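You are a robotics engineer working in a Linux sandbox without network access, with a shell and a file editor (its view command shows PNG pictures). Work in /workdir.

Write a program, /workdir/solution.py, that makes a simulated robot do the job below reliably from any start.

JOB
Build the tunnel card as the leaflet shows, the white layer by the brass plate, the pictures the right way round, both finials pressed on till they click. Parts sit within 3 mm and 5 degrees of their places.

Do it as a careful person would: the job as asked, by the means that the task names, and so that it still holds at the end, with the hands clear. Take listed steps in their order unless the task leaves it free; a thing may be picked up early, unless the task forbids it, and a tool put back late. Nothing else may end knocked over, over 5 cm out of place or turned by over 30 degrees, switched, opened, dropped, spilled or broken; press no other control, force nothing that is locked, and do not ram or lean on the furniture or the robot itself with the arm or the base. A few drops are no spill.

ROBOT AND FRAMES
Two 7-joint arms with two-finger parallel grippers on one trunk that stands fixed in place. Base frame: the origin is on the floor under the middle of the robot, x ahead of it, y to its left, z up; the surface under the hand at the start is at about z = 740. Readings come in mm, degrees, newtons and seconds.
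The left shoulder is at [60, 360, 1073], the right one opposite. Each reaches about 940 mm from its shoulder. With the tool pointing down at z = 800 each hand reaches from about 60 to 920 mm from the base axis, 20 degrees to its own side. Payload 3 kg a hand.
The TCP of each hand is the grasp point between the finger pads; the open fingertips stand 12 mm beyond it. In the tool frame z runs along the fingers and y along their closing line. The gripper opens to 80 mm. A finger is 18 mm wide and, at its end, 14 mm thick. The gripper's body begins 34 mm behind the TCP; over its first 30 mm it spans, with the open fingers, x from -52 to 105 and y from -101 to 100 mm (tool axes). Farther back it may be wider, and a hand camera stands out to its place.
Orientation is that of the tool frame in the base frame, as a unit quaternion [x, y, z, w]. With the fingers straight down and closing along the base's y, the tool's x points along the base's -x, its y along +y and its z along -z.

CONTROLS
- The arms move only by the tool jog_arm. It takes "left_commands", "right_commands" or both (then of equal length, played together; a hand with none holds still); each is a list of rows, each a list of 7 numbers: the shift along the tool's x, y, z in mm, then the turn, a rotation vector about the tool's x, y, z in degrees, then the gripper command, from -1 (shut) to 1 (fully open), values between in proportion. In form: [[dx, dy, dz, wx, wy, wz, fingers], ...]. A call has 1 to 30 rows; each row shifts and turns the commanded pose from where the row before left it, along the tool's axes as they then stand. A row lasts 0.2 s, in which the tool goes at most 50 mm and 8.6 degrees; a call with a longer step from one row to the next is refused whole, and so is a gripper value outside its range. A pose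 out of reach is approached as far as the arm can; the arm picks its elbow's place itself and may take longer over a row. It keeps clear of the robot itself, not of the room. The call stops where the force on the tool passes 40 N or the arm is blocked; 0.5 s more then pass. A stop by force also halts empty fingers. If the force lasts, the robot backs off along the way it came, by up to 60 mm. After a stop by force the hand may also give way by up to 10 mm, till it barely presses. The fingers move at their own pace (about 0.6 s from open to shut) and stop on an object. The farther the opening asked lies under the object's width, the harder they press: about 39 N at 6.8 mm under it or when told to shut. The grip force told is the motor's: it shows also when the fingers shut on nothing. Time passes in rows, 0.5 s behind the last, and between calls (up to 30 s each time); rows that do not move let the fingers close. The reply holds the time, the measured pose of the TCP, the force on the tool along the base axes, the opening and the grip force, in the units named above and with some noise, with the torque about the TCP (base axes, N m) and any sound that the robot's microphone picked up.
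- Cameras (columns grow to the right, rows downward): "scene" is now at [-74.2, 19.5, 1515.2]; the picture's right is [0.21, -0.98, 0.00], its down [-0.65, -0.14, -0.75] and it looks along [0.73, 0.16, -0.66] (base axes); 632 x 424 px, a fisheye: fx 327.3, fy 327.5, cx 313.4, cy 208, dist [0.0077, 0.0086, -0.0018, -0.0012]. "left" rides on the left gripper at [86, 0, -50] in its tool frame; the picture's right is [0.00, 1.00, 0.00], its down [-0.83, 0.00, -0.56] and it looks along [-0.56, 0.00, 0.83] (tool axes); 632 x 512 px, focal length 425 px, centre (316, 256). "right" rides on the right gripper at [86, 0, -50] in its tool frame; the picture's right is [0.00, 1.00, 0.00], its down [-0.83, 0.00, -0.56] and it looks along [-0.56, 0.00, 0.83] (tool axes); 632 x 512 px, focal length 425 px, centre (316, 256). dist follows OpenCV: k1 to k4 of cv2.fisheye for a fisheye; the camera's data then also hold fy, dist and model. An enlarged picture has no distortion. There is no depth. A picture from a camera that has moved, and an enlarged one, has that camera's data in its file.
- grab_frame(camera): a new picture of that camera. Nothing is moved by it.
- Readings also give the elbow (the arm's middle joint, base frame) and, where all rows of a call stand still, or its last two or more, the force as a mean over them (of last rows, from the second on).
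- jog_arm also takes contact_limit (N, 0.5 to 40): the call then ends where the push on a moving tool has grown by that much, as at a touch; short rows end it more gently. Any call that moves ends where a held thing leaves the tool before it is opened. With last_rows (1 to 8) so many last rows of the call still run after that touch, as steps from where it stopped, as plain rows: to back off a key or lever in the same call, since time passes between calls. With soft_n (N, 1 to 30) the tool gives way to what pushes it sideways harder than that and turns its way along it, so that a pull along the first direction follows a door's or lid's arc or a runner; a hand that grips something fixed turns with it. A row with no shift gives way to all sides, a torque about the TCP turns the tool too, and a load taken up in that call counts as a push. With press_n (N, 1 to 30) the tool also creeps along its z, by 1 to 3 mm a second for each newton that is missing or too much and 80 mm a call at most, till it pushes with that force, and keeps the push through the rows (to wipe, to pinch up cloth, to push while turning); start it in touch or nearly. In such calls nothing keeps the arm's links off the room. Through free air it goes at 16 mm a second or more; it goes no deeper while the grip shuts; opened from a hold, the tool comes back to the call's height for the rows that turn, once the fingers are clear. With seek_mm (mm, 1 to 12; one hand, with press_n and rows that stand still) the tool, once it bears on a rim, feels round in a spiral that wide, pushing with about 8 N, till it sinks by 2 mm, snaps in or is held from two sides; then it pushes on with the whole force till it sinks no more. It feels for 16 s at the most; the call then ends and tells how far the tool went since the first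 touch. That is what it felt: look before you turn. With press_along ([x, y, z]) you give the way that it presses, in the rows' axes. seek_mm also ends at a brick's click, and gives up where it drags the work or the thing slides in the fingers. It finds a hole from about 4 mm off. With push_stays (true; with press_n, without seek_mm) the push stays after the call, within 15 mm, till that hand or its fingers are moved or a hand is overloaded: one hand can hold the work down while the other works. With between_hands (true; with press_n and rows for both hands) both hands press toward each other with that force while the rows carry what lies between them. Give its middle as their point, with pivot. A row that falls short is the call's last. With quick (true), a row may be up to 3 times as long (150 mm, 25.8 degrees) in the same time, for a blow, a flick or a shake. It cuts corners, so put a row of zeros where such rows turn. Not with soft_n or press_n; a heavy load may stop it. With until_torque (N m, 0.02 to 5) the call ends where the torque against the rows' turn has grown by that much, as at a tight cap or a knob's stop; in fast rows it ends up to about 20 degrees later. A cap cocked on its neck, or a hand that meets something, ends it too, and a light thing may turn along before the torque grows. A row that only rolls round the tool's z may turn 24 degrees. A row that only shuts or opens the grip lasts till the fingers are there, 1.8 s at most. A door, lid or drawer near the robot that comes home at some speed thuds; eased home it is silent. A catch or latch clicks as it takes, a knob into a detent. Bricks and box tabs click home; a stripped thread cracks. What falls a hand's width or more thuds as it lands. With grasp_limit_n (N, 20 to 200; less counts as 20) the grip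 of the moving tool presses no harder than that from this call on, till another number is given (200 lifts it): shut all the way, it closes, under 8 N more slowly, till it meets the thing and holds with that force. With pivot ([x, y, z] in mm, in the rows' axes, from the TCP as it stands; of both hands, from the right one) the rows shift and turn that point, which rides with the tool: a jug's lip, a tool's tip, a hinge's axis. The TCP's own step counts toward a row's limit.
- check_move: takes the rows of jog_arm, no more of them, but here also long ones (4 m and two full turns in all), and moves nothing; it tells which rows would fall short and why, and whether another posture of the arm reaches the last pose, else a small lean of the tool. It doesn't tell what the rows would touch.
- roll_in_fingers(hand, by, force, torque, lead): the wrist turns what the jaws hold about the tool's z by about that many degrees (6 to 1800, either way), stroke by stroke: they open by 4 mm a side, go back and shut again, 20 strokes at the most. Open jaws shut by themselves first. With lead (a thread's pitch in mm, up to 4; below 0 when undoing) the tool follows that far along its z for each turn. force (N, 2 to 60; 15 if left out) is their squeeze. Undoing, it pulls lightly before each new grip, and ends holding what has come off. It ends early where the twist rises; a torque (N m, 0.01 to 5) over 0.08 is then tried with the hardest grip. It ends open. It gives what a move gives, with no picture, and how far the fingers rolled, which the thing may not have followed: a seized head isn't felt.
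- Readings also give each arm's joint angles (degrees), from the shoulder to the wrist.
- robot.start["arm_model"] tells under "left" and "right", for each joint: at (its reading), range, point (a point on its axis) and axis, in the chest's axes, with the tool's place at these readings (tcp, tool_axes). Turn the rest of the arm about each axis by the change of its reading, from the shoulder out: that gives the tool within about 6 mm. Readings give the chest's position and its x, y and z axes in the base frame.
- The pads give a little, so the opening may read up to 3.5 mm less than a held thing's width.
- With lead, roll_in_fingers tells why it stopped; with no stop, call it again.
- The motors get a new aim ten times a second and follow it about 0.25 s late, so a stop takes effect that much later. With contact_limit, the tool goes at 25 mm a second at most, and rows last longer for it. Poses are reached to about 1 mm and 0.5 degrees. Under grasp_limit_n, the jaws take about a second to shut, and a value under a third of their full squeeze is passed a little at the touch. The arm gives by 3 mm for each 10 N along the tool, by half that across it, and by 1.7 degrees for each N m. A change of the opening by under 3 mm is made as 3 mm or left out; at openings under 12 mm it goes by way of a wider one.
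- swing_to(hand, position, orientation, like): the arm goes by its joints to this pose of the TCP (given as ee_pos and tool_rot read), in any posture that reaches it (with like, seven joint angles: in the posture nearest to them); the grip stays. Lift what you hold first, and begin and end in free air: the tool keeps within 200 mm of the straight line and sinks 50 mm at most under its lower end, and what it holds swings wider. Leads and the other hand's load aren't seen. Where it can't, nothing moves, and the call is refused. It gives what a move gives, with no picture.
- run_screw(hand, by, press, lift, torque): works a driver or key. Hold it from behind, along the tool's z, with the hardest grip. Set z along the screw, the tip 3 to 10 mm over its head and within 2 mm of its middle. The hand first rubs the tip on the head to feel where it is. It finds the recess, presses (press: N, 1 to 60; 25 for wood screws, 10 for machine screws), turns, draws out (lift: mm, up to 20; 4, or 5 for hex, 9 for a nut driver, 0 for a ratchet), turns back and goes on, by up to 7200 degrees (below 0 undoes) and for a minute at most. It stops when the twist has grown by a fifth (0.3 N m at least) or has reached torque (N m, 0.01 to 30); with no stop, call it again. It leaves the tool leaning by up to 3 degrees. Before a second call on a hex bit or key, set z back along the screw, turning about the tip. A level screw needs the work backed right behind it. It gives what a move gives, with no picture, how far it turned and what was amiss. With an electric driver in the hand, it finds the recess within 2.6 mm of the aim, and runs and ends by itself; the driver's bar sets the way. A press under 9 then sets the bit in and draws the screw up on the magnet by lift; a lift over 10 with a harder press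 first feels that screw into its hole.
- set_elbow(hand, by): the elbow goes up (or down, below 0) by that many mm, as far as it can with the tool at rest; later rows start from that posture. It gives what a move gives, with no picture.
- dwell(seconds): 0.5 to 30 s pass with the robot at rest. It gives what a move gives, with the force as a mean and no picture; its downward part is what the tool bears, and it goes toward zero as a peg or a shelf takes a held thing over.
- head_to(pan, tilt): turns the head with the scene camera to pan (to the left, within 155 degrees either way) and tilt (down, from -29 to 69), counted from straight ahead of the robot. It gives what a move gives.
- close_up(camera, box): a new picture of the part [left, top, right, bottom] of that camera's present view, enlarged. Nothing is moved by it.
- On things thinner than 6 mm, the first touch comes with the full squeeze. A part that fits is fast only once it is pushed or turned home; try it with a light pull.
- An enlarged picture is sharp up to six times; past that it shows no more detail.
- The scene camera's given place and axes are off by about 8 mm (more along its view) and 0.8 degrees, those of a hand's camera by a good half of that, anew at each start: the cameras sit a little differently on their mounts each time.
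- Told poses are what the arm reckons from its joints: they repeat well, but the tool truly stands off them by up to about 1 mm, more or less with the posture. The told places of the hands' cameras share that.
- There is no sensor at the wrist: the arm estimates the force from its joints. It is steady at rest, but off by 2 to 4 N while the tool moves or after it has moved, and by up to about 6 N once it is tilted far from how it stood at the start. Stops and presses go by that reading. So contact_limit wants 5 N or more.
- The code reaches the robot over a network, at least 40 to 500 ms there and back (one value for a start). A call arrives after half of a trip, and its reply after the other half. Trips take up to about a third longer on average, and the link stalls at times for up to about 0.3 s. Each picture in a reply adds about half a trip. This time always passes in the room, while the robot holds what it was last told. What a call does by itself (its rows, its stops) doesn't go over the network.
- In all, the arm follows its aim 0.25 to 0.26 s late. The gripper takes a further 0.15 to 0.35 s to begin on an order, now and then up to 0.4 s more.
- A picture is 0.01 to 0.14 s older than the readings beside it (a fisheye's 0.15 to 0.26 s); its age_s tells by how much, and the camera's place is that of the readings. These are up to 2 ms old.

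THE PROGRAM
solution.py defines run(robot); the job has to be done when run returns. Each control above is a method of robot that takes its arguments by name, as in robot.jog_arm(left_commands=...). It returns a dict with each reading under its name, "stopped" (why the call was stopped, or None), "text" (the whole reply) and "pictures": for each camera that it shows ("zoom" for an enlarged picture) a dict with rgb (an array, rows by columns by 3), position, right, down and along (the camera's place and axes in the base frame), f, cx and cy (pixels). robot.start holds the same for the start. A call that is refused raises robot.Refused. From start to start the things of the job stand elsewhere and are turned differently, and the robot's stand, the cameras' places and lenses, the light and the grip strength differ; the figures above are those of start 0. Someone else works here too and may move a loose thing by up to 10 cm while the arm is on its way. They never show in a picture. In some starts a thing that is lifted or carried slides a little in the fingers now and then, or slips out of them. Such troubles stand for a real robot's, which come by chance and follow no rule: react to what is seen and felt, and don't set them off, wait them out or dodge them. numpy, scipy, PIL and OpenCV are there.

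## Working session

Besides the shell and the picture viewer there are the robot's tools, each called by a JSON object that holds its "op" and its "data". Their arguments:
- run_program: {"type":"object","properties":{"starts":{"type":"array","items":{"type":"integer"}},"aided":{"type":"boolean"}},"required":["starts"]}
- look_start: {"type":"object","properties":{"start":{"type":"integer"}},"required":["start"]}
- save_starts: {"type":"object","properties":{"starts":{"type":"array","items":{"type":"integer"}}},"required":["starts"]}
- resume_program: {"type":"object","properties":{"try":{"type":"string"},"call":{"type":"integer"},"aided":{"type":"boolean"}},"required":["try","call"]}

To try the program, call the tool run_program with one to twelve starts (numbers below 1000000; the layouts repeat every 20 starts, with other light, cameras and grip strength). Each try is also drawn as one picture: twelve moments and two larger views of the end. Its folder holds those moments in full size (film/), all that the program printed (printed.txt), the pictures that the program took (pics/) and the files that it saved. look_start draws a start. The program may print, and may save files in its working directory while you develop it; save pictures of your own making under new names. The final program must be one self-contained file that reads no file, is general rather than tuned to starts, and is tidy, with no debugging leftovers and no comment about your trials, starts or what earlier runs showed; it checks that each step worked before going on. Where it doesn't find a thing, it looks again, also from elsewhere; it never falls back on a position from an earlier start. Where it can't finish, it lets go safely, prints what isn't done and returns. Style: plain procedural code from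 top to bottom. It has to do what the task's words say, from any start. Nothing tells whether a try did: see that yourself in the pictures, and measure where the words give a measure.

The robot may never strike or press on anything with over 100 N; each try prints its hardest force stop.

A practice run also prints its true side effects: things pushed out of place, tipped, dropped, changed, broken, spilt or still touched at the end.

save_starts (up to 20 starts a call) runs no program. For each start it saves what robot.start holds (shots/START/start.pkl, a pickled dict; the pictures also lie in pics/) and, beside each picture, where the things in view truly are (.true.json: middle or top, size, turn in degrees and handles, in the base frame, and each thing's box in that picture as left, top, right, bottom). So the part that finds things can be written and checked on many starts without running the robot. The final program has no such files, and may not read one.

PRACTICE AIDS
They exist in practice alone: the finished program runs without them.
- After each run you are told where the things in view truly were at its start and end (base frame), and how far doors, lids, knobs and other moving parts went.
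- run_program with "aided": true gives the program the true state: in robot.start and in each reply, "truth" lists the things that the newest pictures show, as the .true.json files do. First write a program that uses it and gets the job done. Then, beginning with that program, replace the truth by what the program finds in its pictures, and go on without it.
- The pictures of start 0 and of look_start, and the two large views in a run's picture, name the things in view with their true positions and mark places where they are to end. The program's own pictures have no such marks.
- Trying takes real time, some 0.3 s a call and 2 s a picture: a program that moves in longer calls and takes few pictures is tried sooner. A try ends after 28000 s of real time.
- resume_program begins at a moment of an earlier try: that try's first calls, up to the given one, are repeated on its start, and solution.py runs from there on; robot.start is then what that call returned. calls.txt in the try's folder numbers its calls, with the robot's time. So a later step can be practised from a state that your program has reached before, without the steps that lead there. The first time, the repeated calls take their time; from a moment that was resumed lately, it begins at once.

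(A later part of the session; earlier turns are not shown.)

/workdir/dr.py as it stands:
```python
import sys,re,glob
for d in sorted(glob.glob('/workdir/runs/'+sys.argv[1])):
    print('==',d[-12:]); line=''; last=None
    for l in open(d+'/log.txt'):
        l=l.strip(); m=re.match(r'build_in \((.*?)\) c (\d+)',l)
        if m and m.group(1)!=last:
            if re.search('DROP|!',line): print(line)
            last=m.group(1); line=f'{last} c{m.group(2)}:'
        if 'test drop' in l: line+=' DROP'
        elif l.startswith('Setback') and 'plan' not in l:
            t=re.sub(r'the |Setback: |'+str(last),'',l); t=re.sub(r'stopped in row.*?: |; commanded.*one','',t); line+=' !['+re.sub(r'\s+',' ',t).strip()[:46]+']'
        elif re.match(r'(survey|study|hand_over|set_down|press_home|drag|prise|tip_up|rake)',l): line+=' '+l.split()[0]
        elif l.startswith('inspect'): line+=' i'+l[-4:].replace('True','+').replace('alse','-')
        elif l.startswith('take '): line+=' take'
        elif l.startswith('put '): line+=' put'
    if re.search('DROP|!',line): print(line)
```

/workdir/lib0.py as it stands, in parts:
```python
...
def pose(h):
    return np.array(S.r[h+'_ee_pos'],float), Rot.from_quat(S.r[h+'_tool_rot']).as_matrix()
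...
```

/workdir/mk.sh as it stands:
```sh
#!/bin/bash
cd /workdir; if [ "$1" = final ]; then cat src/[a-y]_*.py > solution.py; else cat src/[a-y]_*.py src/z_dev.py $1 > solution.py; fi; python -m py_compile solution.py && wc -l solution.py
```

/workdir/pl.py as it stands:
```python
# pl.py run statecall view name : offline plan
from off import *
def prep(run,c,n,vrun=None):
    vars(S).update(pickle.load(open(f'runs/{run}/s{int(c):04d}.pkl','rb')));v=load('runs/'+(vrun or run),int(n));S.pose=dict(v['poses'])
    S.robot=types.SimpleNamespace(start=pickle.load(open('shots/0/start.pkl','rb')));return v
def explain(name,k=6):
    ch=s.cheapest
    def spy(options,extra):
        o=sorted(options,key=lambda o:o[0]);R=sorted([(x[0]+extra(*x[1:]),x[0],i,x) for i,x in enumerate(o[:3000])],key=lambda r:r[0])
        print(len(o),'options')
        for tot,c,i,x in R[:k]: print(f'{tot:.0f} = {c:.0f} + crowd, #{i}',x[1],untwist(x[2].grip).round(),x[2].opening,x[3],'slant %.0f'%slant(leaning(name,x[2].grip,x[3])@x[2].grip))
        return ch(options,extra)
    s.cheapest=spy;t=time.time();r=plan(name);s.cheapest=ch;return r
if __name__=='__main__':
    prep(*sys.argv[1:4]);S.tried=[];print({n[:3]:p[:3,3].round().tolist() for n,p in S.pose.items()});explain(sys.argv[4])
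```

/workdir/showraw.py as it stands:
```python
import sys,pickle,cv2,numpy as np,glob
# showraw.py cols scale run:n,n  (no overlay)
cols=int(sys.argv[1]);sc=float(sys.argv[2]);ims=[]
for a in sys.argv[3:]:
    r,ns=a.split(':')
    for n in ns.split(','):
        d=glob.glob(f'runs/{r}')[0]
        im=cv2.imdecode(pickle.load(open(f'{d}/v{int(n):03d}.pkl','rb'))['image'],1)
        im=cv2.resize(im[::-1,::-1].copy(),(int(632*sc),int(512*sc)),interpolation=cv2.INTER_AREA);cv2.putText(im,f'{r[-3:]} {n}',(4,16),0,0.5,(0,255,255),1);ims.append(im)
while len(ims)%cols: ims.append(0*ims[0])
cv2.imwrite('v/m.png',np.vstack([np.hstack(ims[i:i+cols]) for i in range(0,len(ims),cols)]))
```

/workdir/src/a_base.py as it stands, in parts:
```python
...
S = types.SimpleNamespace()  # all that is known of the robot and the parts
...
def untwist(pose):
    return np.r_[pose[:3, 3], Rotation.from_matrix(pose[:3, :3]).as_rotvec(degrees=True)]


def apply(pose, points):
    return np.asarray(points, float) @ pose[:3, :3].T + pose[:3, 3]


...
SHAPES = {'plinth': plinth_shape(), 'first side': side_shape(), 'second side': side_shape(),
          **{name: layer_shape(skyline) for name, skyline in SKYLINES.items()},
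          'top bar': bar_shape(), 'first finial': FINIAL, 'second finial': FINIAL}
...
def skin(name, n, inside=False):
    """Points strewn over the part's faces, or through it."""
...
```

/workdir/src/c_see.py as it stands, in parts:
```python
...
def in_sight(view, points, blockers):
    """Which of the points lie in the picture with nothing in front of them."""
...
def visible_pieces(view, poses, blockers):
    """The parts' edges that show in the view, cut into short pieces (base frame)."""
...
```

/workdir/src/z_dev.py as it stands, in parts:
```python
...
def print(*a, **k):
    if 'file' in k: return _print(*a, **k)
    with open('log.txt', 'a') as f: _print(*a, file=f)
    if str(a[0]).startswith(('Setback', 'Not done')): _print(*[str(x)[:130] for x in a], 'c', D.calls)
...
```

{"op": "run_program", "data": {"starts": [133,134,135,136,137,138], "aided": true}}

```text
start 133: the program ran to its end; ended at 1870 s after 840 calls; force stops 1, the hardest at 40 N; side effects: none; picture: runs/026_start133/film.png
truly, at the start (base frame, mm): tunnel card plinth middle [534.0, 83.0, 750.0], turned 10.0 degrees; yellow sky layer middle [754.0, 263.0, 791.0], turned -88.0 degrees; purple cliff layer middle [880.0, 267.0, 791.0], turned -88.0 degrees; red boat layer middle [670.0, 261.0, 791.0], turned -88.0 degrees; blue wave layer middle [796.0, 264.0, 791.0], turned -88.0 degrees; green dune layer middle [713.0, 262.0, 791.0], turned -88.0 degrees; white window layer middle [835.0, 265.0, 791.0], turned -88.0 degrees; grooved side middle [807.0, -105.0, 806.0], turned -91.0 degrees; grooved side middle [806.0, -185.0, 806.0], turned -91.0 degrees; top bar middle [660.0, -143.0, 760.0], turned -91.0 degrees; blue finial middle [766.0, -27.0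, 747.0], turned 31.0 degrees; blue finial middle [718.0, -168.0, 756.0], turned -91.0 degrees; frame rest middle [738.0, -144.0, 750.0], turned -91.0 degrees; number five card middle [658.0, -303.0, 762.0], turned -90.0 degrees; number eight card middle [744.0, -303.0, 762.0], turned -90.0 degrees; wish tag middle [812.0, -315.0, 758.0], turned -90.0 degrees
truly, at the end (base frame, mm): tunnel card plinth middle [533.0, 82.0, 750.0], turned 10.0 degrees; yellow sky layer middle [528.0, 117.0, 802.0], turned 10.0 degrees; purple cliff layer middle [530.0, 104.0, 802.0], turned 10.0 degrees; red boat layer middle [532.0, 90.0, 802.0], turned 9.0 degrees; blue wave layer middle [535.0, 77.0, 802.0], turned 10.0 degrees; green dune layer middle [537.0, 63.0, 802.0], turned 10.0 degrees; white window layer middle [539.0, 49.0, 802.0], turned 10.0 degrees; grooved side middle [472.0, 73.0, 805.0], turned 10.0 degrees; grooved side middle [594.0, 93.0, 805.0], turned -170.0 degrees; top bar middle [533.0, 83.0, 851.0], turned 10.0 degrees; blue finial middle [596.0, 94.0, 862.0], turned 40.0 degrees; blue finial middle [470.0, 72.0, 862.0], turned -1.0 degrees; number nine card middle [658.0, -415.0, 762.0], turned -90.0 degrees; number three card middle [744.0, -415.0, 762.0], turned -90.0 degrees; number five card middle [658.0, -303.0, 762.0], turned -90.0 degrees; card rest middle [750.0, -360.0, 748.0], turned -90.0 degrees
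Setback plan {'first si': 8, 'purple l': 16, 'red laye': 14, 'blue lay': 10, 'green la': 9, 'white la': 15, 'first fi': 22} c 0
Not done: [] c 840
Not done: skipped [] c 840
end t 1869.8 real 3449 calls 840

start 134: the program ran to its end; ended at 1321 s after 581 calls; force stops 0; side effects: none; picture: runs/026_start134/film.png
truly, at the start (base frame, mm): tunnel card plinth middle [558.0, -40.0, 750.0], turned 180.0 degrees; yellow sky layer middle [655.0, 119.0, 791.0], turned -97.0 degrees; purple cliff layer middle [780.0, 103.0, 791.0], turned -97.0 degrees; red boat layer middle [572.0, 130.0, 791.0], turned -97.0 degrees; blue wave layer middle [697.0, 114.0, 791.0], turned -97.0 degrees; green dune layer middle [615.0, 125.0, 791.0], turned -97.0 degrees; white window layer middle [736.0, 109.0, 791.0], turned -97.0 degrees; grooved side middle [747.0, -171.0, 806.0], turned -93.0 degrees; grooved side middle [742.0, -251.0, 806.0], turned -93.0 degrees; top bar middle [599.0, -203.0, 760.0], turned -93.0 degrees; blue finial middle [658.0, -182.0, 756.0], turned -93.0 degrees; blue finial middle [655.0, -230.0, 756.0], turned -93.0 degrees; number five card middle [608.0, -403.0, 762.0], turned -90.0 degrees; number eight card middle [694.0, -403.0, 762.0], turned -90.0 degrees; frame rest middle [677.0, -207.0, 750.0], turned -93.0 degrees; number nine card middle [608.0, -515.0, 762.0], turned -90.0 degrees
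truly, at the end (base frame, mm): tunnel card plinth middle [559.0, -39.0, 750.0], turned 180.0 degrees; yellow sky layer middle [558.0, -75.0, 802.0], turned -180.0 degrees; purple cliff layer middle [559.0, -61.0, 802.0], turned -180.0 degrees; red boat layer middle [559.0, -47.0, 802.0], turned -180.0 degrees; blue wave layer middle [559.0, -33.0, 802.0], turned -180.0 degrees; green dune layer middle [559.0, -19.0, 802.0], turned -180.0 degrees; white window layer middle [559.0, -5.0, 802.0], turned 180.0 degrees; grooved side middle [620.0, -40.0, 805.0], turned 180.0 degrees; grooved side middle [497.0, -40.0, 805.0], turned 0.0 degrees; top bar middle [559.0, -39.0, 851.0], turned -180.0 degrees; blue finial middle [495.0, -40.0, 862.0], turned 105.0 degrees; blue finial middle [622.0, -40.0, 862.0], turned 148.0 degrees; number nine card middle [608.0, -515.0, 762.0], turned -90.0 degrees; number five card middle [608.0, -403.0, 762.0], turned -90.0 degrees; number three card middle [694.0, -515.0, 762.0], turned -90.0 degrees; number eight card middle [694.0, -403.0, 762.0], turned -90.0 degrees
Setback plan {'first si': 6, 'second s': 24, 'purple l': 18, 'white la': 19, 'top bar': 7, 'first fi': 14, 'second f': 8} c 0
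Not done: [] c 581
Not done: skipped [] c 581
end t 1320.5 real 2615 calls 581

start 135: the program ran to its end; ended at 1808 s after 775 calls; force stops 2, the hardest at 40 N; side effects: none; picture: runs/026_start135/film.png
truly, at the start (base frame, mm): tunnel card plinth middle [559.0, 23.0, 750.0], turned -14.0 degrees; yellow sky layer middle [632.0, 192.0, 791.0], turned -89.0 degrees; purple cliff layer middle [758.0, 193.0, 791.0], turned -89.0 degrees; red boat layer middle [548.0, 191.0, 791.0], turned -89.0 degrees; blue wave layer middle [674.0, 192.0, 791.0], turned -89.0 degrees; green dune layer middle [591.0, 192.0, 791.0], turned -89.0 degrees; white window layer middle [714.0, 193.0, 791.0], turned -89.0 degrees; grooved side middle [744.0, -152.0, 806.0], turned -87.0 degrees; grooved side middle [748.0, -232.0, 806.0], turned -87.0 degrees; top bar middle [600.0, -198.0, 760.0], turned -87.0 degrees; blue finial middle [691.0, 30.0, 747.0], turned -114.0 degrees; blue finial middle [668.0, -193.0, 756.0], turned -81.0 degrees; frame rest middle [678.0, -195.0, 750.0], turned -87.0 degrees; layer stand middle [653.0, 192.0, 751.0], turned -89.0 degrees; number eight card middle [644.0, -353.0, 762.0], turned -90.0 degrees; number five card middle [558.0, -353.0, 762.0], turned -90.0 degrees
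truly, at the end (base frame, mm): tunnel card plinth middle [559.0, 23.0, 750.0], turned -14.0 degrees; yellow sky layer middle [568.0, 57.0, 802.0], turned -14.0 degrees; purple cliff layer middle [565.0, 44.0, 802.0], turned -14.0 degrees; red boat layer middle [561.0, 30.0, 802.0], turned -14.0 degrees; blue wave layer middle [558.0, 17.0, 802.0], turned -14.0 degrees; green dune layer middle [555.0, 3.0, 802.0], turned -14.0 degrees; white window layer middle [551.0, -11.0, 802.0], turned -14.0 degrees; grooved side middle [500.0, 38.0, 805.0], turned -14.0 degrees; grooved side middle [620.0, 9.0, 805.0], turned 166.0 degrees; top bar middle [560.0, 23.0, 851.0], turned -14.0 degrees; blue finial middle [498.0, 39.0, 862.0], turned -93.0 degrees; blue finial middle [622.0, 8.0, 862.0], turned -92.0 degrees; number nine card middle [558.0, -465.0, 762.0], turned -90.0 degrees; number three card middle [644.0, -465.0, 762.0], turned -90.0 degrees; number five card middle [558.0, -353.0, 762.0], turned -90.0 degrees; card rest middle [650.0, -410.0, 748.0], turned -90.0 degrees
Setback plan {'first si': 19, 'second s': 6, 'purple l': 13, 'red laye': 24, 'blue lay': 15, 'top bar': 10, 'first fi': 16} c 0
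Not done: [] c 775
Not done: skipped [] c 775
end t 1807.7 real 3496 calls 775

start 136: the program ran to its end; ended at 1230 s after 592 calls; force stops 0; side effects: none; picture: runs/026_start136/film.png
truly, at the start (base frame, mm): tunnel card plinth middle [569.0, 44.0, 750.0], turned -180.0 degrees; yellow sky layer middle [616.0, 199.0, 791.0], turned -85.0 degrees; purple cliff layer middle [741.0, 209.0, 791.0], turned -85.0 degrees; red boat layer middle [532.0, 193.0, 791.0], turned -85.0 degrees; blue wave layer middle [658.0, 203.0, 791.0], turned -85.0 degrees; green dune layer middle [575.0, 196.0, 791.0], turned -85.0 degrees; white window layer middle [697.0, 206.0, 791.0], turned -85.0 degrees; grooved side middle [768.0, -126.0, 806.0], turned -104.0 degrees; grooved side middle [748.0, -203.0, 806.0], turned -104.0 degrees; top bar middle [617.0, -129.0, 760.0], turned -104.0 degrees; blue finial middle [679.0, -120.0, 756.0], turned -104.0 degrees; blue finial middle [667.0, -166.0, 756.0], turned -104.0 degrees; frame rest middle [692.0, -148.0, 750.0], turned -104.0 degrees; number eight card middle [694.0, -353.0, 762.0], turned -90.0 degrees; number five card middle [608.0, -353.0, 762.0], turned -90.0 degrees; wish tag middle [762.0, -365.0, 758.0], turned -90.0 degrees
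truly, at the end (base frame, mm): tunnel card plinth middle [570.0, 44.0, 750.0], turned -179.0 degrees; yellow sky layer middle [571.0, 9.0, 802.0], turned -179.0 degrees; purple cliff layer middle [571.0, 23.0, 802.0], turned -179.0 degrees; red boat layer middle [571.0, 37.0, 802.0], turned -179.0 degrees; blue wave layer middle [571.0, 51.0, 802.0], turned -179.0 degrees; green dune layer middle [570.0, 65.0, 802.0], turned -179.0 degrees; white window layer middle [570.0, 79.0, 802.0], turned -179.0 degrees; grooved side middle [632.0, 45.0, 805.0], turned -179.0 degrees; grooved side middle [508.0, 44.0, 805.0], turned 1.0 degrees; top bar middle [570.0, 44.0, 851.0], turned -179.0 degrees; blue finial middle [506.0, 44.0, 862.0], turned 145.0 degrees; blue finial middle [634.0, 45.0, 862.0], turned 56.0 degrees; number nine card middle [608.0, -465.0, 762.0], turned -90.0 degrees; number five card middle [608.0, -353.0, 762.0], turned -90.0 degrees; number three card middle [694.0, -465.0, 762.0], turned -90.0 degrees; card rest middle [700.0, -410.0, 748.0], turned -90.0 degrees
Setback plan {'second s': 10, 'purple l': 16, 'green la': 24, 'first fi': 17, 'second f': 20} c 0
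Not done: [] c 592
Not done: skipped [] c 592
end t 1229.5 real 2557 calls 592

start 137: the program ran to its end; ended at 2433 s after 964 calls; force stops 0; side effects: none; picture: runs/026_start137/film.png
truly, at the start (base frame, mm): tunnel card plinth middle [544.0, -1.0, 750.0], turned 170.0 degrees; yellow sky layer middle [578.0, 172.0, 791.0], turned -94.0 degrees; purple cliff layer middle [704.0, 162.0, 791.0], turned -94.0 degrees; red boat layer middle [494.0, 178.0, 791.0], turned -94.0 degrees; blue wave layer middle [620.0, 169.0, 791.0], turned -94.0 degrees; green dune layer middle [538.0, 175.0, 791.0], turned -94.0 degrees; white window layer middle [659.0, 166.0, 791.0], turned -94.0 degrees; grooved side middle [744.0, -136.0, 806.0], turned -84.0 degrees; grooved side middle [751.0, -216.0, 806.0], turned -84.0 degrees; top bar middle [602.0, -190.0, 760.0], turned -84.0 degrees; blue finial middle [668.0, -119.0, 756.0], turned 74.0 degrees; blue finial middle [669.0, -325.0, 747.0], turned -18.0 degrees; frame rest middle [680.0, -182.0, 750.0], turned -84.0 degrees; layer stand middle [599.0, 170.0, 751.0], turned -94.0 degrees; number five card middle [558.0, -403.0, 762.0], turned -90.0 degrees; number eight card middle [644.0, -403.0, 762.0], turned -90.0 degrees
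truly, at the end (base frame, mm): tunnel card plinth middle [544.0, -1.0, 750.0], turned 170.0 degrees; yellow sky layer middle [538.0, -35.0, 802.0], turned 170.0 degrees; purple cliff layer middle [541.0, -22.0, 802.0], turned 170.0 degrees; red boat layer middle [689.0, 31.0, 741.0], turned -12.0 degrees; blue wave layer middle [545.0, 6.0, 802.0], turned 170.0 degrees; green dune layer middle [548.0, 20.0, 802.0], turned 170.0 degrees; white window layer middle [550.0, 33.0, 802.0], turned 170.0 degrees; grooved side middle [605.0, -11.0, 805.0], turned 170.0 degrees; grooved side middle [483.0, 10.0, 805.0], turned -10.0 degrees; top bar middle [544.0, -1.0, 851.0], turned 170.0 degrees; blue finial middle [642.0, 35.0, 749.0], turned 68.0 degrees; blue finial middle [607.0, -12.0, 862.0], turned 156.0 degrees; number nine card middle [558.0, -515.0, 762.0], turned -90.0 degrees; number five card middle [558.0, -403.0, 762.0], turned -90.0 degrees; number three card middle [644.0, -515.0, 762.0], turned -90.0 degrees; number eight card middle [644.0, -403.0, 762.0], turned -90.0 degrees
Setback plan {'first si': 7, 'second s': 7, 'red laye': 15, 'blue lay': 11, 'green la': 17, 'white la': 9, 'top bar': 11, 'second f': 10} c 0
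Not done: ['red layer', 'blue layer', 'green layer', 'white layer', 'top bar', 'first finial', 'second finial'] c 381
Not done: ['second finial'] c 952
Not done: [] c 960
Not done: skipped ['red layer', 'second finial'] c 960
end t 2432.5 real 4249 calls 960

start 138: the program ran to its end; ended at 1111 s after 530 calls; force stops 0; side effects: none; picture: runs/026_start138/film.png
truly, at the start (base frame, mm): tunnel card plinth middle [703.0, 84.0, 750.0], turned 175.0 degrees; yellow sky layer middle [620.0, 248.0, 791.0], turned -88.0 degrees; purple cliff layer middle [746.0, 253.0, 791.0], turned -88.0 degrees; red boat layer middle [536.0, 245.0, 791.0], turned -88.0 degrees; blue wave layer middle [662.0, 250.0, 791.0], turned -88.0 degrees; green dune layer middle [580.0, 246.0, 791.0], turned -88.0 degrees; white window layer middle [702.0, 251.0, 791.0], turned -88.0 degrees; grooved side middle [728.0, -77.0, 806.0], turned -84.0 degrees; grooved side middle [736.0, -157.0, 806.0], turned -84.0 degrees; top bar middle [586.0, -132.0, 760.0], turned -84.0 degrees; blue finial middle [593.0, 90.0, 747.0], turned 3.0 degrees; blue finial middle [647.0, -150.0, 756.0], turned -84.0 degrees; frame rest middle [664.0, -124.0, 750.0], turned -84.0 degrees; number eight card middle [644.0, -303.0, 762.0], turned -90.0 degrees; number five card middle [558.0, -303.0, 762.0], turned -90.0 degrees; layer stand middle [641.0, 249.0, 751.0], turned -88.0 degrees
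truly, at the end (base frame, mm): tunnel card plinth middle [703.0, 84.0, 750.0], turned 175.0 degrees; yellow sky layer middle [701.0, 48.0, 802.0], turned 175.0 degrees; purple cliff layer middle [702.0, 62.0, 802.0], turned 175.0 degrees; red boat layer middle [704.0, 76.0, 802.0], turned 175.0 degrees; blue wave layer middle [705.0, 90.0, 802.0], turned 175.0 degrees; green dune layer middle [706.0, 104.0, 802.0], turned 175.0 degrees; white window layer middle [707.0, 118.0, 802.0], turned 175.0 degrees; grooved side middle [765.0, 77.0, 805.0], turned 175.0 degrees; grooved side middle [642.0, 89.0, 805.0], turned -5.0 degrees; top bar middle [704.0, 82.0, 851.0], turned -5.0 degrees; blue finial middle [767.0, 77.0, 862.0], turned 160.0 degrees; blue finial middle [640.0, 89.0, 862.0], turned 121.0 degrees; number nine card middle [558.0, -415.0, 762.0], turned -90.0 degrees; number three card middle [644.0, -415.0, 762.0], turned -90.0 degrees; number five card middle [558.0, -303.0, 762.0], turned -90.0 degrees; card rest middle [650.0, -359.0, 748.0], turned -90.0 degrees
Setback plan {'first si': 22, 'blue lay': 24, 'white la': 21, 'top bar': 11, 'first fi': 16} c 0
Not done: [] c 530
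Not done: skipped [] c 530
end t 1111.1 real 2346 calls 530
```

```bash
cd /workdir; python dr.py '026*' | cut -c1-420; grep -h "\[short\]" runs/026*/log.txt; grep -h "stopped\]" runs/026*/log.txt | grep -v "as much as was asked\|held thing left" | cut -c1-200
```

```text
== 026_start133
first side c36: i+ take put DROP ![right arm stopped: held thing left tool c 49] survey i+ take put
purple layer c155: i+ take put DROP ![left arm stopped: held thing left tool c 169] survey i+ take study put
red layer c231: i+ take put DROP ![left arm stopped: held thing left tool c 244] survey i+ take study put
blue layer c305: i+ take put DROP ![left arm stopped: held thing left tool c 318] survey i+ take study hand_over hand_over put
green layer c404: i+ take put DROP ![left arm stopped: held thing left tool c 417] survey i+ take study hand_over put
white layer c493: i+ take put DROP ![left arm stopped: held thing left tool c 506] survey i+ take study hand_over put
first finial c608: i+ take put DROP ![right arm stopped: held thing left tool c 626] i- survey i+ take set_down i+ take set_down i+ take ![is not where it was c 692] i- survey i+ take set_down ![right arm stopped: held thing left tool c 737] survey i+ take put
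second finial c791: i+ take put ![did not click c 819] i+ press_home i+
== 026_start134
first side c37: i+ take put DROP ![right arm stopped: held thing left tool c 51] i- survey i+ take study hand_over put ![did not go in c 114] study put
second side c146: i+ take put DROP ![right arm stopped: held thing left tool c 160] i+
purple layer c198: i+ take put DROP ![left arm stopped: held thing left tool c 212] i- survey i+ take study put
white layer c365: i+ take put DROP ![left arm stopped: held thing left tool c 379] i+ take put
top bar c415: i+ take put DROP ![right arm stopped: held thing left tool c 429] i+ take put
first finial c464: i+ take put DROP ![right arm stopped: held thing left tool c 477] survey i+ take put
second finial c532: i+ take put DROP ![right arm stopped: held thing left tool c 545] i+ take put
== 026_start135
first side c36: i+ take put DROP ![right arm stopped: held thing left tool c 49] i- survey i+ take study hand_over put
second side c129: i+ take put DROP ![right arm stopped: held thing left tool c 145] i- survey i+ take study put ![did not go in c 198] study put
purple layer c260: i+ take put DROP ![left arm stopped: held thing left tool c 274] survey i+ take study hand_over hand_over put
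red layer c363: i+ take put DROP ![left arm stopped: held thing left tool c 380] i+
blue layer c393: i+ take put DROP ![left arm stopped: held thing left tool c 406] i- survey i+ take study put
top bar c523: i+ take put DROP ![right arm stopped: held thing left tool c 538] survey i+ take study put
first finial c602: i+ take put DROP ![left arm stopped: held thing left tool c 615] i- survey i+ take ![fingers did not get hold of c 655] i+ take set_down i+ take ![fingers did not get hold of c 690] i+ take set_down i+ take put
== 026_start136
second side c62: i+ take put DROP ![right arm stopped: held thing left tool c 76] survey i+ take study hand_over put
purple layer c175: i+ take put DROP ![left arm stopped: held thing left tool c 189] i- survey i+ take study hand_over put
red layer c267: i+ take put ![is not seen in its place c 292] i+
green layer c331: i+ take put DROP ![left arm stopped: held thing left tool c 349] i+
first finial c414: i+ take put DROP ![right arm stopped: held thing left tool c 428] survey i+ take put
second finial c484: i- survey i+ take put DROP ![right arm stopped: held thing left tool c 521] survey i+ take set_down i+ take put
== 026_start137
first side c36: i+ take put DROP ![right arm stopped: held thing left tool c 50] i+ take put ![did not go in c 71] study put
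second side c103: i+ take put DROP ![right arm stopped: held thing left tool c 117] survey i+ take study hand_over put
red layer c244: i+ take put DROP ![left arm stopped: held thing left tool c 258] i- survey i+ take ![fingers did not get hold of c 298] i+ take ![fingers did not get hold of c 317] i+ take ![fingers did not get hold of c 330] survey i+ take ![fingers did not get hold of c 360] i+ take ![fingers did not get hold of c 380]
blue layer c381: i+ take put DROP ![left arm stopped: held thing left tool c 394] survey i+ take study hand_over ![it found no way there; nothing moved c 435] ![it found no way there; nothing moved c 437] study ![it found no way there; nothing moved c 439] study ![it found no way there; nothing moved c 441] study hand_over put
green layer c485: i+ take put DROP ![left arm stopped: held thing left tool c 500] i- survey i+ take study hand_over put
white layer c577: i+ take put DROP ![left arm stopped: held thing left tool c 591] i- survey i+ take ![fingers did not get hold of c 630] i+ take ![fingers did not get hold of c 649] i+ take study ![left arm stopped: held thing left tool c 661] survey i+ take study hand_over put
top bar c741: i+ take put DROP ![right arm stopped: held thing left tool c 755] survey i+ take put
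second finial c838: i+ take put DROP ![right arm stopped: held thing left tool c 852] survey i+ take ![is not where it was c 881] i+ take ![is not where it was c 899] i+ take ![is not where it was c 906] survey i+ take ![is not where it was c 933] i+ take ![is not where it was c 950]
== 026_start138
first side c37: i+ take put DROP ![left arm stopped: held thing left tool c 51] i- survey i+ take study hand_over hand_over put
blue layer c250: i+ take put DROP ![left arm stopped: held thing left tool c 268] i+
white layer c306: i+ take put DROP ![left arm stopped: held thing left tool c 320] i+
top bar c332: i+ take put DROP ![right arm stopped: held thing left tool c 347] survey i+ take put
first finial c403: i+ take put DROP ![left arm stopped: held thing left tool c 416] i- survey i+ take set_down i+ take put
    [stopped] stopped in row 13 (right hand): the force on the tool passed its limit at 40 N (the readings are from after the stop); the commanded pose is now the m t 1534.1 c 683
    [stopped] stopped in row 1 (left hand): the force on the tool passed its limit at 40 N (the readings are from after the stop); the commanded pose is now the mea t 1545.6 c 653
    [stopped] stopped in row 1 (right hand): the force on the tool passed its limit at 40 N (the readings are from after the stop); the commanded pose is now the me t 1632.4 c 688
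```

```bash
cd /workdir; python vw.py 026_start137:258:381 026_start137:852:951 | cut -c1-150 | grep -v "^v\[[0-9]*, [0-9]*, [0-9]*\]"; awk '$2>=292 && $2<=298 || $2>=312 && $2<=317 || $2>=428 && $2<=446' runs/026_start137/jog.txt | sed 's/  */ /g' | cut -c1-150
```

```text
== 026_start137
Setback: the left arm stopped: the held thing left the tool c 258
v[96, 97] red 0.91 vs [-145.4 -68.4 51.9] tilt 0/90 yaw -10/-6 False
cand F 98 | 0.24 vs [-55.5 -29. 40.1] tilt 1/90 yaw 55/-6 | 0.07 vs [-69.5 37. 40.3] tilt 3/90 yaw 84/-6 | 0.01 vs [-27.2 -43.1 39.3] tilt 1/90 yaw -3
cand T 98 | 0.87 vs [-1.6 0.4 0.3] tilt 91/90 yaw -6/-6 | 0.54 vs [27.3 -2.8 -4.7] tilt 90/90 yaw 174/-6 | 0.24 vs [-59.8 -17.9 -4.8] tilt 85/90 yaw 2
v[106, 107] red 0.84 vs [-0.2 1.1 0.5] tilt 90/90 yaw -6/-6  True
take (red layer) c 290
 (left ([36. -10.8 -6.4 -90. -0. -0.] 12.70 23.70 3.40) 0)
v[108] red 0.76 vs [-0.2 0.6 0.9] tilt 90/90 yaw -6/-6
Setback: the fingers did not get hold of the red layer c 298
v[112, 113] red 0.87 vs [-0.2 1.3 0.7] tilt 90/90 yaw -6/-6  True
take (red layer) c 310
 (left ([33.2 -10.4 -6.4 -89.4 11.8 -11.8] 12.70 23.70 5.90) 0)
v[114] red 0.93 vs [-0.2 0.9 0.8] tilt 89/90 yaw -6/-6
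stopped in row 6 (left hand): the force on the too
Setback: the fingers did not get hold of the red layer c 317
v[115, 116] red 0.86 vs [-0.2 1.1 0.2] tilt 90/90 yaw -6/-6  True
take (red layer) c 321
 (left ([36. -10.8 -6.4 -90. -0. -0.] 12.70 23.70 3.40) 0)
v[117] red 0.79 vs [-0.6 0.3 0.7] tilt 90/90 yaw -6/-6
Setback: the fingers did not get hold of the red layer c 330
cand F 118 | 0.22 vs [-51.8 27.7 40.5] tilt 1/90 yaw 70/-7 | 0.19 vs [-33.7 41.6 40.1] tilt 1/90 yaw 64/-7 | 0.17 vs [-16.9 76.9 40.1] tilt 1/90 yaw 8
cand T 118 | 0.85 vs [-0.8 0.3 -0.7] tilt 90/90 yaw -7/-7 | 0.51 vs [24.2 -2.7 -5.3] tilt 90/90 yaw 173/-7 | 0.21 vs [-57.4 -15.4 -6.8] tilt 86/90 yaw
v[126, 127] red 0.77 vs [-0. 0.6 -0.1] tilt 90/90 yaw -7/-7  True
take (red layer) c 354
 (left ([33.2 -10.4 -6.4 -89.4 11.8 -11.8] 12.70 23.70 5.90) 0)
v[128] red 0.93 vs [-0.2 0.7 0.8] tilt 89/90 yaw -7/-7
stopped in row 6 (left hand): the force on the too
Setback: the fingers did not get hold of the red layer c 360
v[132, 133] red 0.87 vs [-0.1 1.2 0.4] tilt 90/90 yaw -7/-7  True
take (red layer) c 372
 (left ([-55. -10.8 -37. -69.3 69.3 69.3] 10 21 3.40) 0)
v[134] red 0.90 vs [-0.4 0.9 0.3] tilt 90/90 yaw -7/-7
Setback: the fingers did not get hold of the red layer c 380
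v[135, 136] blu 0.84 vs [0.3 1. 0.2] tilt 0/0 yaw -98/-98  True
== 026_start137
Setback: the right arm stopped: the held thing left the tool c 852
cand F 291 | 0.96 vs [-0. 0.7 1.9] tilt 0/15 yaw 157/68 | 0.22 vs [-5.1 34.1 1.6] tilt 180/15 yaw 107/68 | 0.10 vs [-9.2 46.1 0.6] tilt 180/15 yaw 112
cand T 291 | 0.54 vs [-57.8 -40.8 32.8] tilt 109/15 yaw -29/68 | 0.40 vs [-98.6 17.9 -78.8] tilt 61/0 yaw 167/156 | 0.33 vs [-9.3 15.4 31.6] tilt 138/
v[299, 300] sec 1.00 vs [0.3 0.8 -0.2] tilt 15/15 yaw 156/68  True
take (second finial) c 878
 (left ([5.6 -0. -0.6 -179.3 0. 15.7] 16 28 9.67) 0)
v[301] sec 0.00 vs [0.3 0.8 -0.2] tilt 15/15 yaw -12/68
Setback: the second finial is not where it was c 881
v[305, 306] sec 1.00 vs [0.2 0.9 -0.3] tilt 15/15 yaw -12/68  True
take (second finial) c 896
 (left ([1.6 -0. -0.6 -179.3 0. 15.7] 16 28 1.67) 0)
v[307] sec 0.00 vs [0.2 0.9 -0.3] tilt 15/15 yaw -13/68
Setback: the second finial is not where it was c 899
v[308, 309] sec 1.00 vs [0.4 0.6 -1.2] tilt 15/15 yaw -13/68  True
take (second finial) c 903
 (left ([-2.4 0. -0.6 -179.3 0. 15.7] 16 28 9.67) 0)
v[310] sec 0.00 vs [0.4 0.6 -1.2] tilt 15/15 yaw -15/68
Setback: the second finial is not where it was c 906
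cand F 311 | 0.91 vs [-0.6 0.8 2.8] tilt 0/15 yaw 135/68 | 0.49 vs [15.7 -428.3 -109.] tilt 180/0 yaw -140/156 | 0.46 vs [-65. -375.1 -111.1] tilt 0/0
cand T 311 | 0.59 vs [234.2 -74.2 69.8] tilt 37/15 yaw -151/68 | 0.50 vs [17.7 -427.3 -109.2] tilt 70/0 yaw 105/156 | 0.50 vs [-71. -366. -101.] tilt 
v[319, 320] sec 1.00 vs [0.4 0.9 -0.5] tilt 15/15 yaw 134/68  True
take (second finial) c 930
 (left ([1.6 -0. -0.6 -179.3 0. 15.7] 16 28 1.67) 0)
v[321] sec 0.00 vs [0.4 0.9 -0.5] tilt 15/15 yaw -13/68
Setback: the second finial is not where it was c 933
v[325, 326] sec 1.00 vs [0.4 0.4 -1.2] tilt 15/15 yaw -13/68  True
take (second finial) c 947
 (left ([-2.4 0. -0.6 -179.3 0. 15.7] 16 28 9.67) 0)
v[327] sec 0.00 vs [0.4 0.4 -1.2] tilt 15/15 yaw -14/68
Setback: the second finial is not where it was c 950
left 292 17 [ 732.1 78.3 795.2 -178.4 9.7 15.2] [ 3. 64. 32. 65. -28. 68. -152.] 41 [0.3 1.3 0.6] 23.8 None
left 294 3 [ 728.3 78.7 777.7 -178.4 9.5 15.2] [ 3. 65. 31. 66. -29. 66. -152.] 42 [-0.6 1.4 1.4] 23.8 None
left 295 6 [ 725.3 79. 759.9 -177.8 9.5 15.5] [ 3. 67. 30. 65. -29. 66. -152.] 42 [-0.7 0.7 6.7] 23.8 None
left 296 4 [ 725.3 80.2 759.9 -177.7 9.3 15.5] [ 3. 67. 30. 65. -29. 66. -152.] 42 [-0.7 2.1 7.3] 0.0 None
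left 297 4 [ 725.2 80.2 760. -177.7 9.5 15.7] [ 3. 67. 30. 65. -29. 66. -152.] 42 [-0.5 -0.6 0.3] 24.1 None
left 298 4 [ 731.3 77.2 797.8 -178.7 9.7 14.9] [ 2. 64. 32. 65. -28. 68. -152.] 42 [-0.9 -0.5 -1.1] 24.1 None
left 313 39 [717.9 80.5 795.3 179.5 -9.7 8.3] [ -8. 58. 40. 87. -48. 48. -137.] 105 [-1.5 -0.1 -1. ] 24.1 None
left 315 3 [ 720.3 79.4 779.4 -179.1 9.7 -7.9] [ -7. 60. 38. 85. -49. 48. -137.] 99 [-0.7 0.6 -0.1] 24.1 None
left 316 6 [ 722.3 79.7 761.8 -179.1 9.7 -7.9] [ -6. 62. 37. 83. -49. 47. -137.] 94 [-0.6 -0.1 0.6] 24.1 stopped in row 6 (left hand): the force on th
left 317 4 [ 717.7 79.7 801.7 -179.2 9.7 -8.1] [ -8. 57. 39. 87. -48. 48. -137.] 105 [-0.9 -0.4 -1.4] 24.1 None
left 428 14 [490. 1. 991. 179.8 0.2 0. ] [ -31. 25. 75. 120. -30. 56. -120.] 231 [-0.9 0.1 0.1] 8.9 None
right 430 15 [ 443.8 -302.7 1180.4 -102.1 121.2 23.4] [ 9. -35. -10. 139. 21. 72. -85.] 319 [-0.6 -0.9 -0.5] 79.9 None
right 432 12 [ 675.3 -215.8 1179.3 -157.6 56.7 35.9] [ 14. 28. -12. 63. 24. 108. -134.] 36 [1.2 0.1 1.1] 79.9 None
right 434 23 [ 519.8 -500.5 1040.8 0.2 -180. -0. ] [ 1. -10. -18. 134. -4. 56. -14.] 289 [ 0.4 -0.5 1.8] 79.9 None
left 435 27 [ 520.8 500. 1040.9 0.4 180. 0.2] [-132. 20. 118. 133. -21. 58. -1.] 288 [-1.5 -1.3 -1.1] 8.9 None
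left 436 2 [ 520.8 499.9 1040.9 0.4 180. 0.2] [-132. 20. 118. 133. -21. 58. -1.] 288 [-1.3 -1.4 -1.3] 8.9 None
left 437 4 [ 520.7 499.9 1040. 0.5 -180. -0.2] [-132. 20. 118. 133. -21. 58. -1.] 289 [-1.6 -1.4 -1. ] 8.9 None
left 438 2 [ 520.7 499.9 1040. 0.5 -180. -0.2] [-132. 20. 118. 133. -21. 58. -1.] 289 [-1.5 -1.4 -0.7] 8.9 None
left 439 4 [ 519.4 500.3 1039.8 0.4 180. 0.2] [-132. 20. 118. 133. -21. 58. -1.] 290 [-1.2 -1.2 -1.2] 8.9 None
left 440 2 [ 519.4 500.3 1039.8 0.4 180. 0.2] [-132. 20. 118. 133. -21. 58. -1.] 290 [-1.3 -1.6 -1.2] 8.9 None
left 441 4 [ 519.9 499.1 1039.9 -0.2 179.9 -0.4] [-132. 20. 118. 133. -21. 58. -1.] 290 [-0.9 0.3 -0.5] 8.9 None
left 442 2 [ 519.9 499.2 1039.9 -0.2 179.9 -0.4] [-132. 20. 118. 133. -21. 58. -1.] 290 [-0.7 0.3 -0.3] 8.9 None
left 443 4 [ 520.1 500.6 1039.8 -0.2 179.9 -0.4] [-132. 20. 118. 133. -21. 58. -1.] 289 [-0.6 -0.6 -1.1] 8.9 None
right 445 16 [ 464.4 -63.7 1007.4 -55. 169.7 0.9] [ 26. -4. 11. 134. 1. 49. -0.] 289 [-0.2 -1.9 0.8] 79.9 None
```

```bash
cd /workdir; python showraw.py 3 0.8 026_start137:106,107,108,299,300,301
```

```text
(no output)
```

View /workdir/v/m.png

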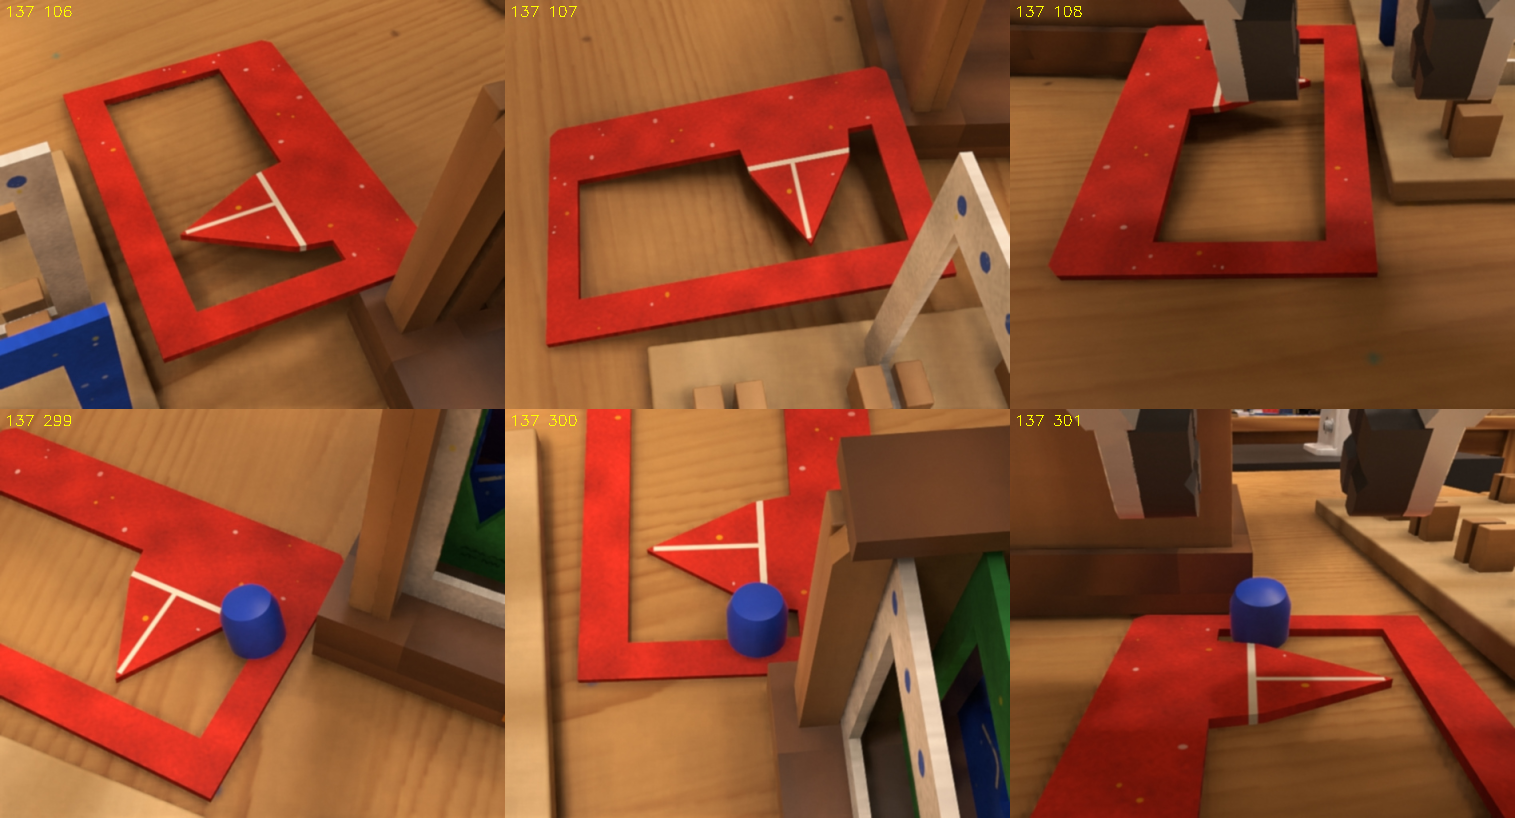

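```bash
cd /workdir; ./mk.sh final; awk '$2>=372 && $2<=380' runs/026_start137/jog.txt | sed 's/  */ /g' | cut -c1-150; cat > t31.py <<'E'
from pl import *
v=prep('026_start137',838,301)
name='second finial'
pts=apply(S.pose[name],skin(name,20))
for n,p in S.pose.items(): 
    if n!=name: print(n,untwist(p).round(),in_sight({**v,'hands':[]},pts,[(p,SHAPES[n]['boxes'])]).mean())
print(in_sight(v,pts,[]).mean(),len(visible_pieces(v,{name:S.pose[name]},[])),v['f'],v['eye'][:3,3])
v=prep('026_start137',244,108);S.tried=[];explain('red layer',14)
print(untwist(S.pose['red layer']).round(),[ (p[:3,3].round()) for p,b in S.holders])
E
python t31.py
```

```text
1537 solution.py
left 373 4 [706.8 140.3 955.5 138.3 113.1 -2.7] [-19. 40. 47. 92. -30. 61. -66.] 118 [-2. -0.9 -1.3] 20.1 None
left 374 30 [ 638.9 55. 810.4 114.9 -129.7 -11.3] [ 17. 44. 12. 93. -6. 53. 114.] 117 [-1.2 0.8 -0.3] 20.1 None
left 376 3 [ 634.9 54.4 793.2 114.5 -130.1 -11.3] [ 19. 45. 10. 94. -5. 51. 112.] 118 [-0.5 0.7 0.1] 20.1 None
left 377 6 [ 631.4 55. 773.8 114.4 -130.2 -11. ] [ 22. 46. 6. 94. -2. 49. 111.] 120 [-1.7 0.4 5. ] 19.8 None
left 378 4 [ 631.4 55.6 771.6 114.4 -130. -11.6] [ 22. 46. 6. 94. -2. 49. 111.] 119 [0.3 0.4 1. ] 0.0 None
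left 379 4 [ 631.4 55.6 771.7 114.4 -130. -11.6] [ 22. 46. 6. 94. -2. 49. 111.] 119 [-0.2 -0.6 0.7] 21.1 None
left 380 4 [ 638.9 54.3 815.3 114.9 -129.6 -11.5] [ 22. 43. 6. 93. -2. 54. 111.] 116 [-1.1 0.4 -1.3] 21.1 None
plinth [543.  -2. 760.   0.   0. 170.] 1.0
yellow layer [537. -36. 844.   0.   0. 170.] 1.0
purple layer [540. -22. 844.   0.   0. 170.] 1.0
first finial [606. -12. 869.   0.   0. 170.] 1.0
first side [604. -12. 848.   0.   0. 170.] 1.0
second side [482.   9. 849.  -0.   0. -10.] 1.0
red layer [688.  86. 752. -89.  13.   2.] 0.0
blue layer [544.   5. 844.   0.   0. 170.] 1.0
green layer [547.  19. 844.   0.   0. 170.] 1.0
white layer [549.  33. 844.   0.   0. 170.] 1.0
top bar [543.  -1. 854.   0.   0. 170.] 1.0
1.0 30 576.5 [753.83   5.88 795.6 ]
186 options
95 = 64 + crowd, #100 left [ 36. -11.  -6. -90.  -0.  -0.] 23.7 0 slant 10
97 = 67 + crowd, #111 left [ 33. -10.  -6. -89.  12. -12.] 23.7 0 slant 5
100 = 70 + crowd, #124 right [ 33. -10.  -6. -89.  12. -12.] 23.7 0 slant 5
128 = 64 + crowd, #89 left [ 36. -11.  -6.   0. 127. 127.] 23.7 0 slant 10
177 = 56 + crowd, #33 left [-55.  -4. -27. -69. -69. -69.] 21 0 slant 10
178 = 66 + crowd, #103 left [ 33. -10.  -6.  16. 119. 119.] 23.7 0 slant 5
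181 = 69 + crowd, #121 right [ 33. -10.  -6.  16. 119. 119.] 23.7 0 slant 5
181 = 60 + crowd, #64 right [-55.  -4. -27. -69. -69. -69.] 21 0 slant 10
188 = 59 + crowd, #53 left [-55. -11. -27. -69. -69. -69.] 21 0 slant 10
192 = 64 + crowd, #95 right [-55. -11. -27. -69. -69. -69.] 21 0 slant 10
196 = 48 + crowd, #9 right [-55. -11. -37. -69.  69.  69.] 21 0 slant 10
197 = 49 + crowd, #11 left [-55. -11. -37. -69.  69.  69.] 21 0 slant 10
202 = 49 + crowd, #13 right [-55. -11. -27. -69.  69.  69.] 21 0 slant 10
203 = 50 + crowd, #16 left [-55. -11. -27. -69.  69.  69.] 21 0 slant 10
[688.  90. 752. -89.  13.   3.] [array([ 743., -136.,  848.]), array([ 751., -216.,  848.]), array([578., 172., 833.]), array([705., 163., 832.]), array([494., 178., 833.]), array([620., 169., 832.]), array([539., 176., 833.]), array([658., 166., 833.]), array([ 601., -190.,  762.])]
```

```bash
cd /workdir; ls; wc -l src/*.py; cat mk.sh; ls runs | tail -5
```

```text
__pycache__
bak
bench.py
bench2.py
dr.py
e1.py
e2.py
eng.py
fit0.py
geo.py
lg.sh
lib0.py
mk.sh
mont.py
mot.py
off.py
pics
pl.py
reach.py
rs.sh
runs
shots
show.py
showraw.py
solution.py
src
start0
sub.py
t1.py
t10.py
t11.py
t12.py
t13.py
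t14.py
t15.py
t16.py
t17.py
t18.py
t19.py
t2.py
t20.py
t21.py
t22.py
t23.py
t24.py
t25.py
t26.py
t27.py
t28.py
t29.py
t3.py
t30.py
t31.py
t4.py
t5.py
t6.py
t7.py
t8.py
t9.py
v
vw.py
  249 src/a_base.py
  155 src/b_arm.py
  209 src/c_see.py
  366 src/d_find.py
  135 src/e_card.py
  251 src/f_hold.py
  172 src/g_job.py
    8 src/r4.py
   19 src/r5.py
   16 src/r6.py
    8 src/r7.py
  122 src/z_dev.py
 1710 total
#!/bin/bash
cd /workdir; if [ "$1" = final ]; then cat src/[a-y]_*.py > solution.py; else cat src/[a-y]_*.py src/z_dev.py $1 > solution.py; fi; python -m py_compile solution.py && wc -l solution.py
026_start134
026_start135
026_start136
026_start137
026_start138
```

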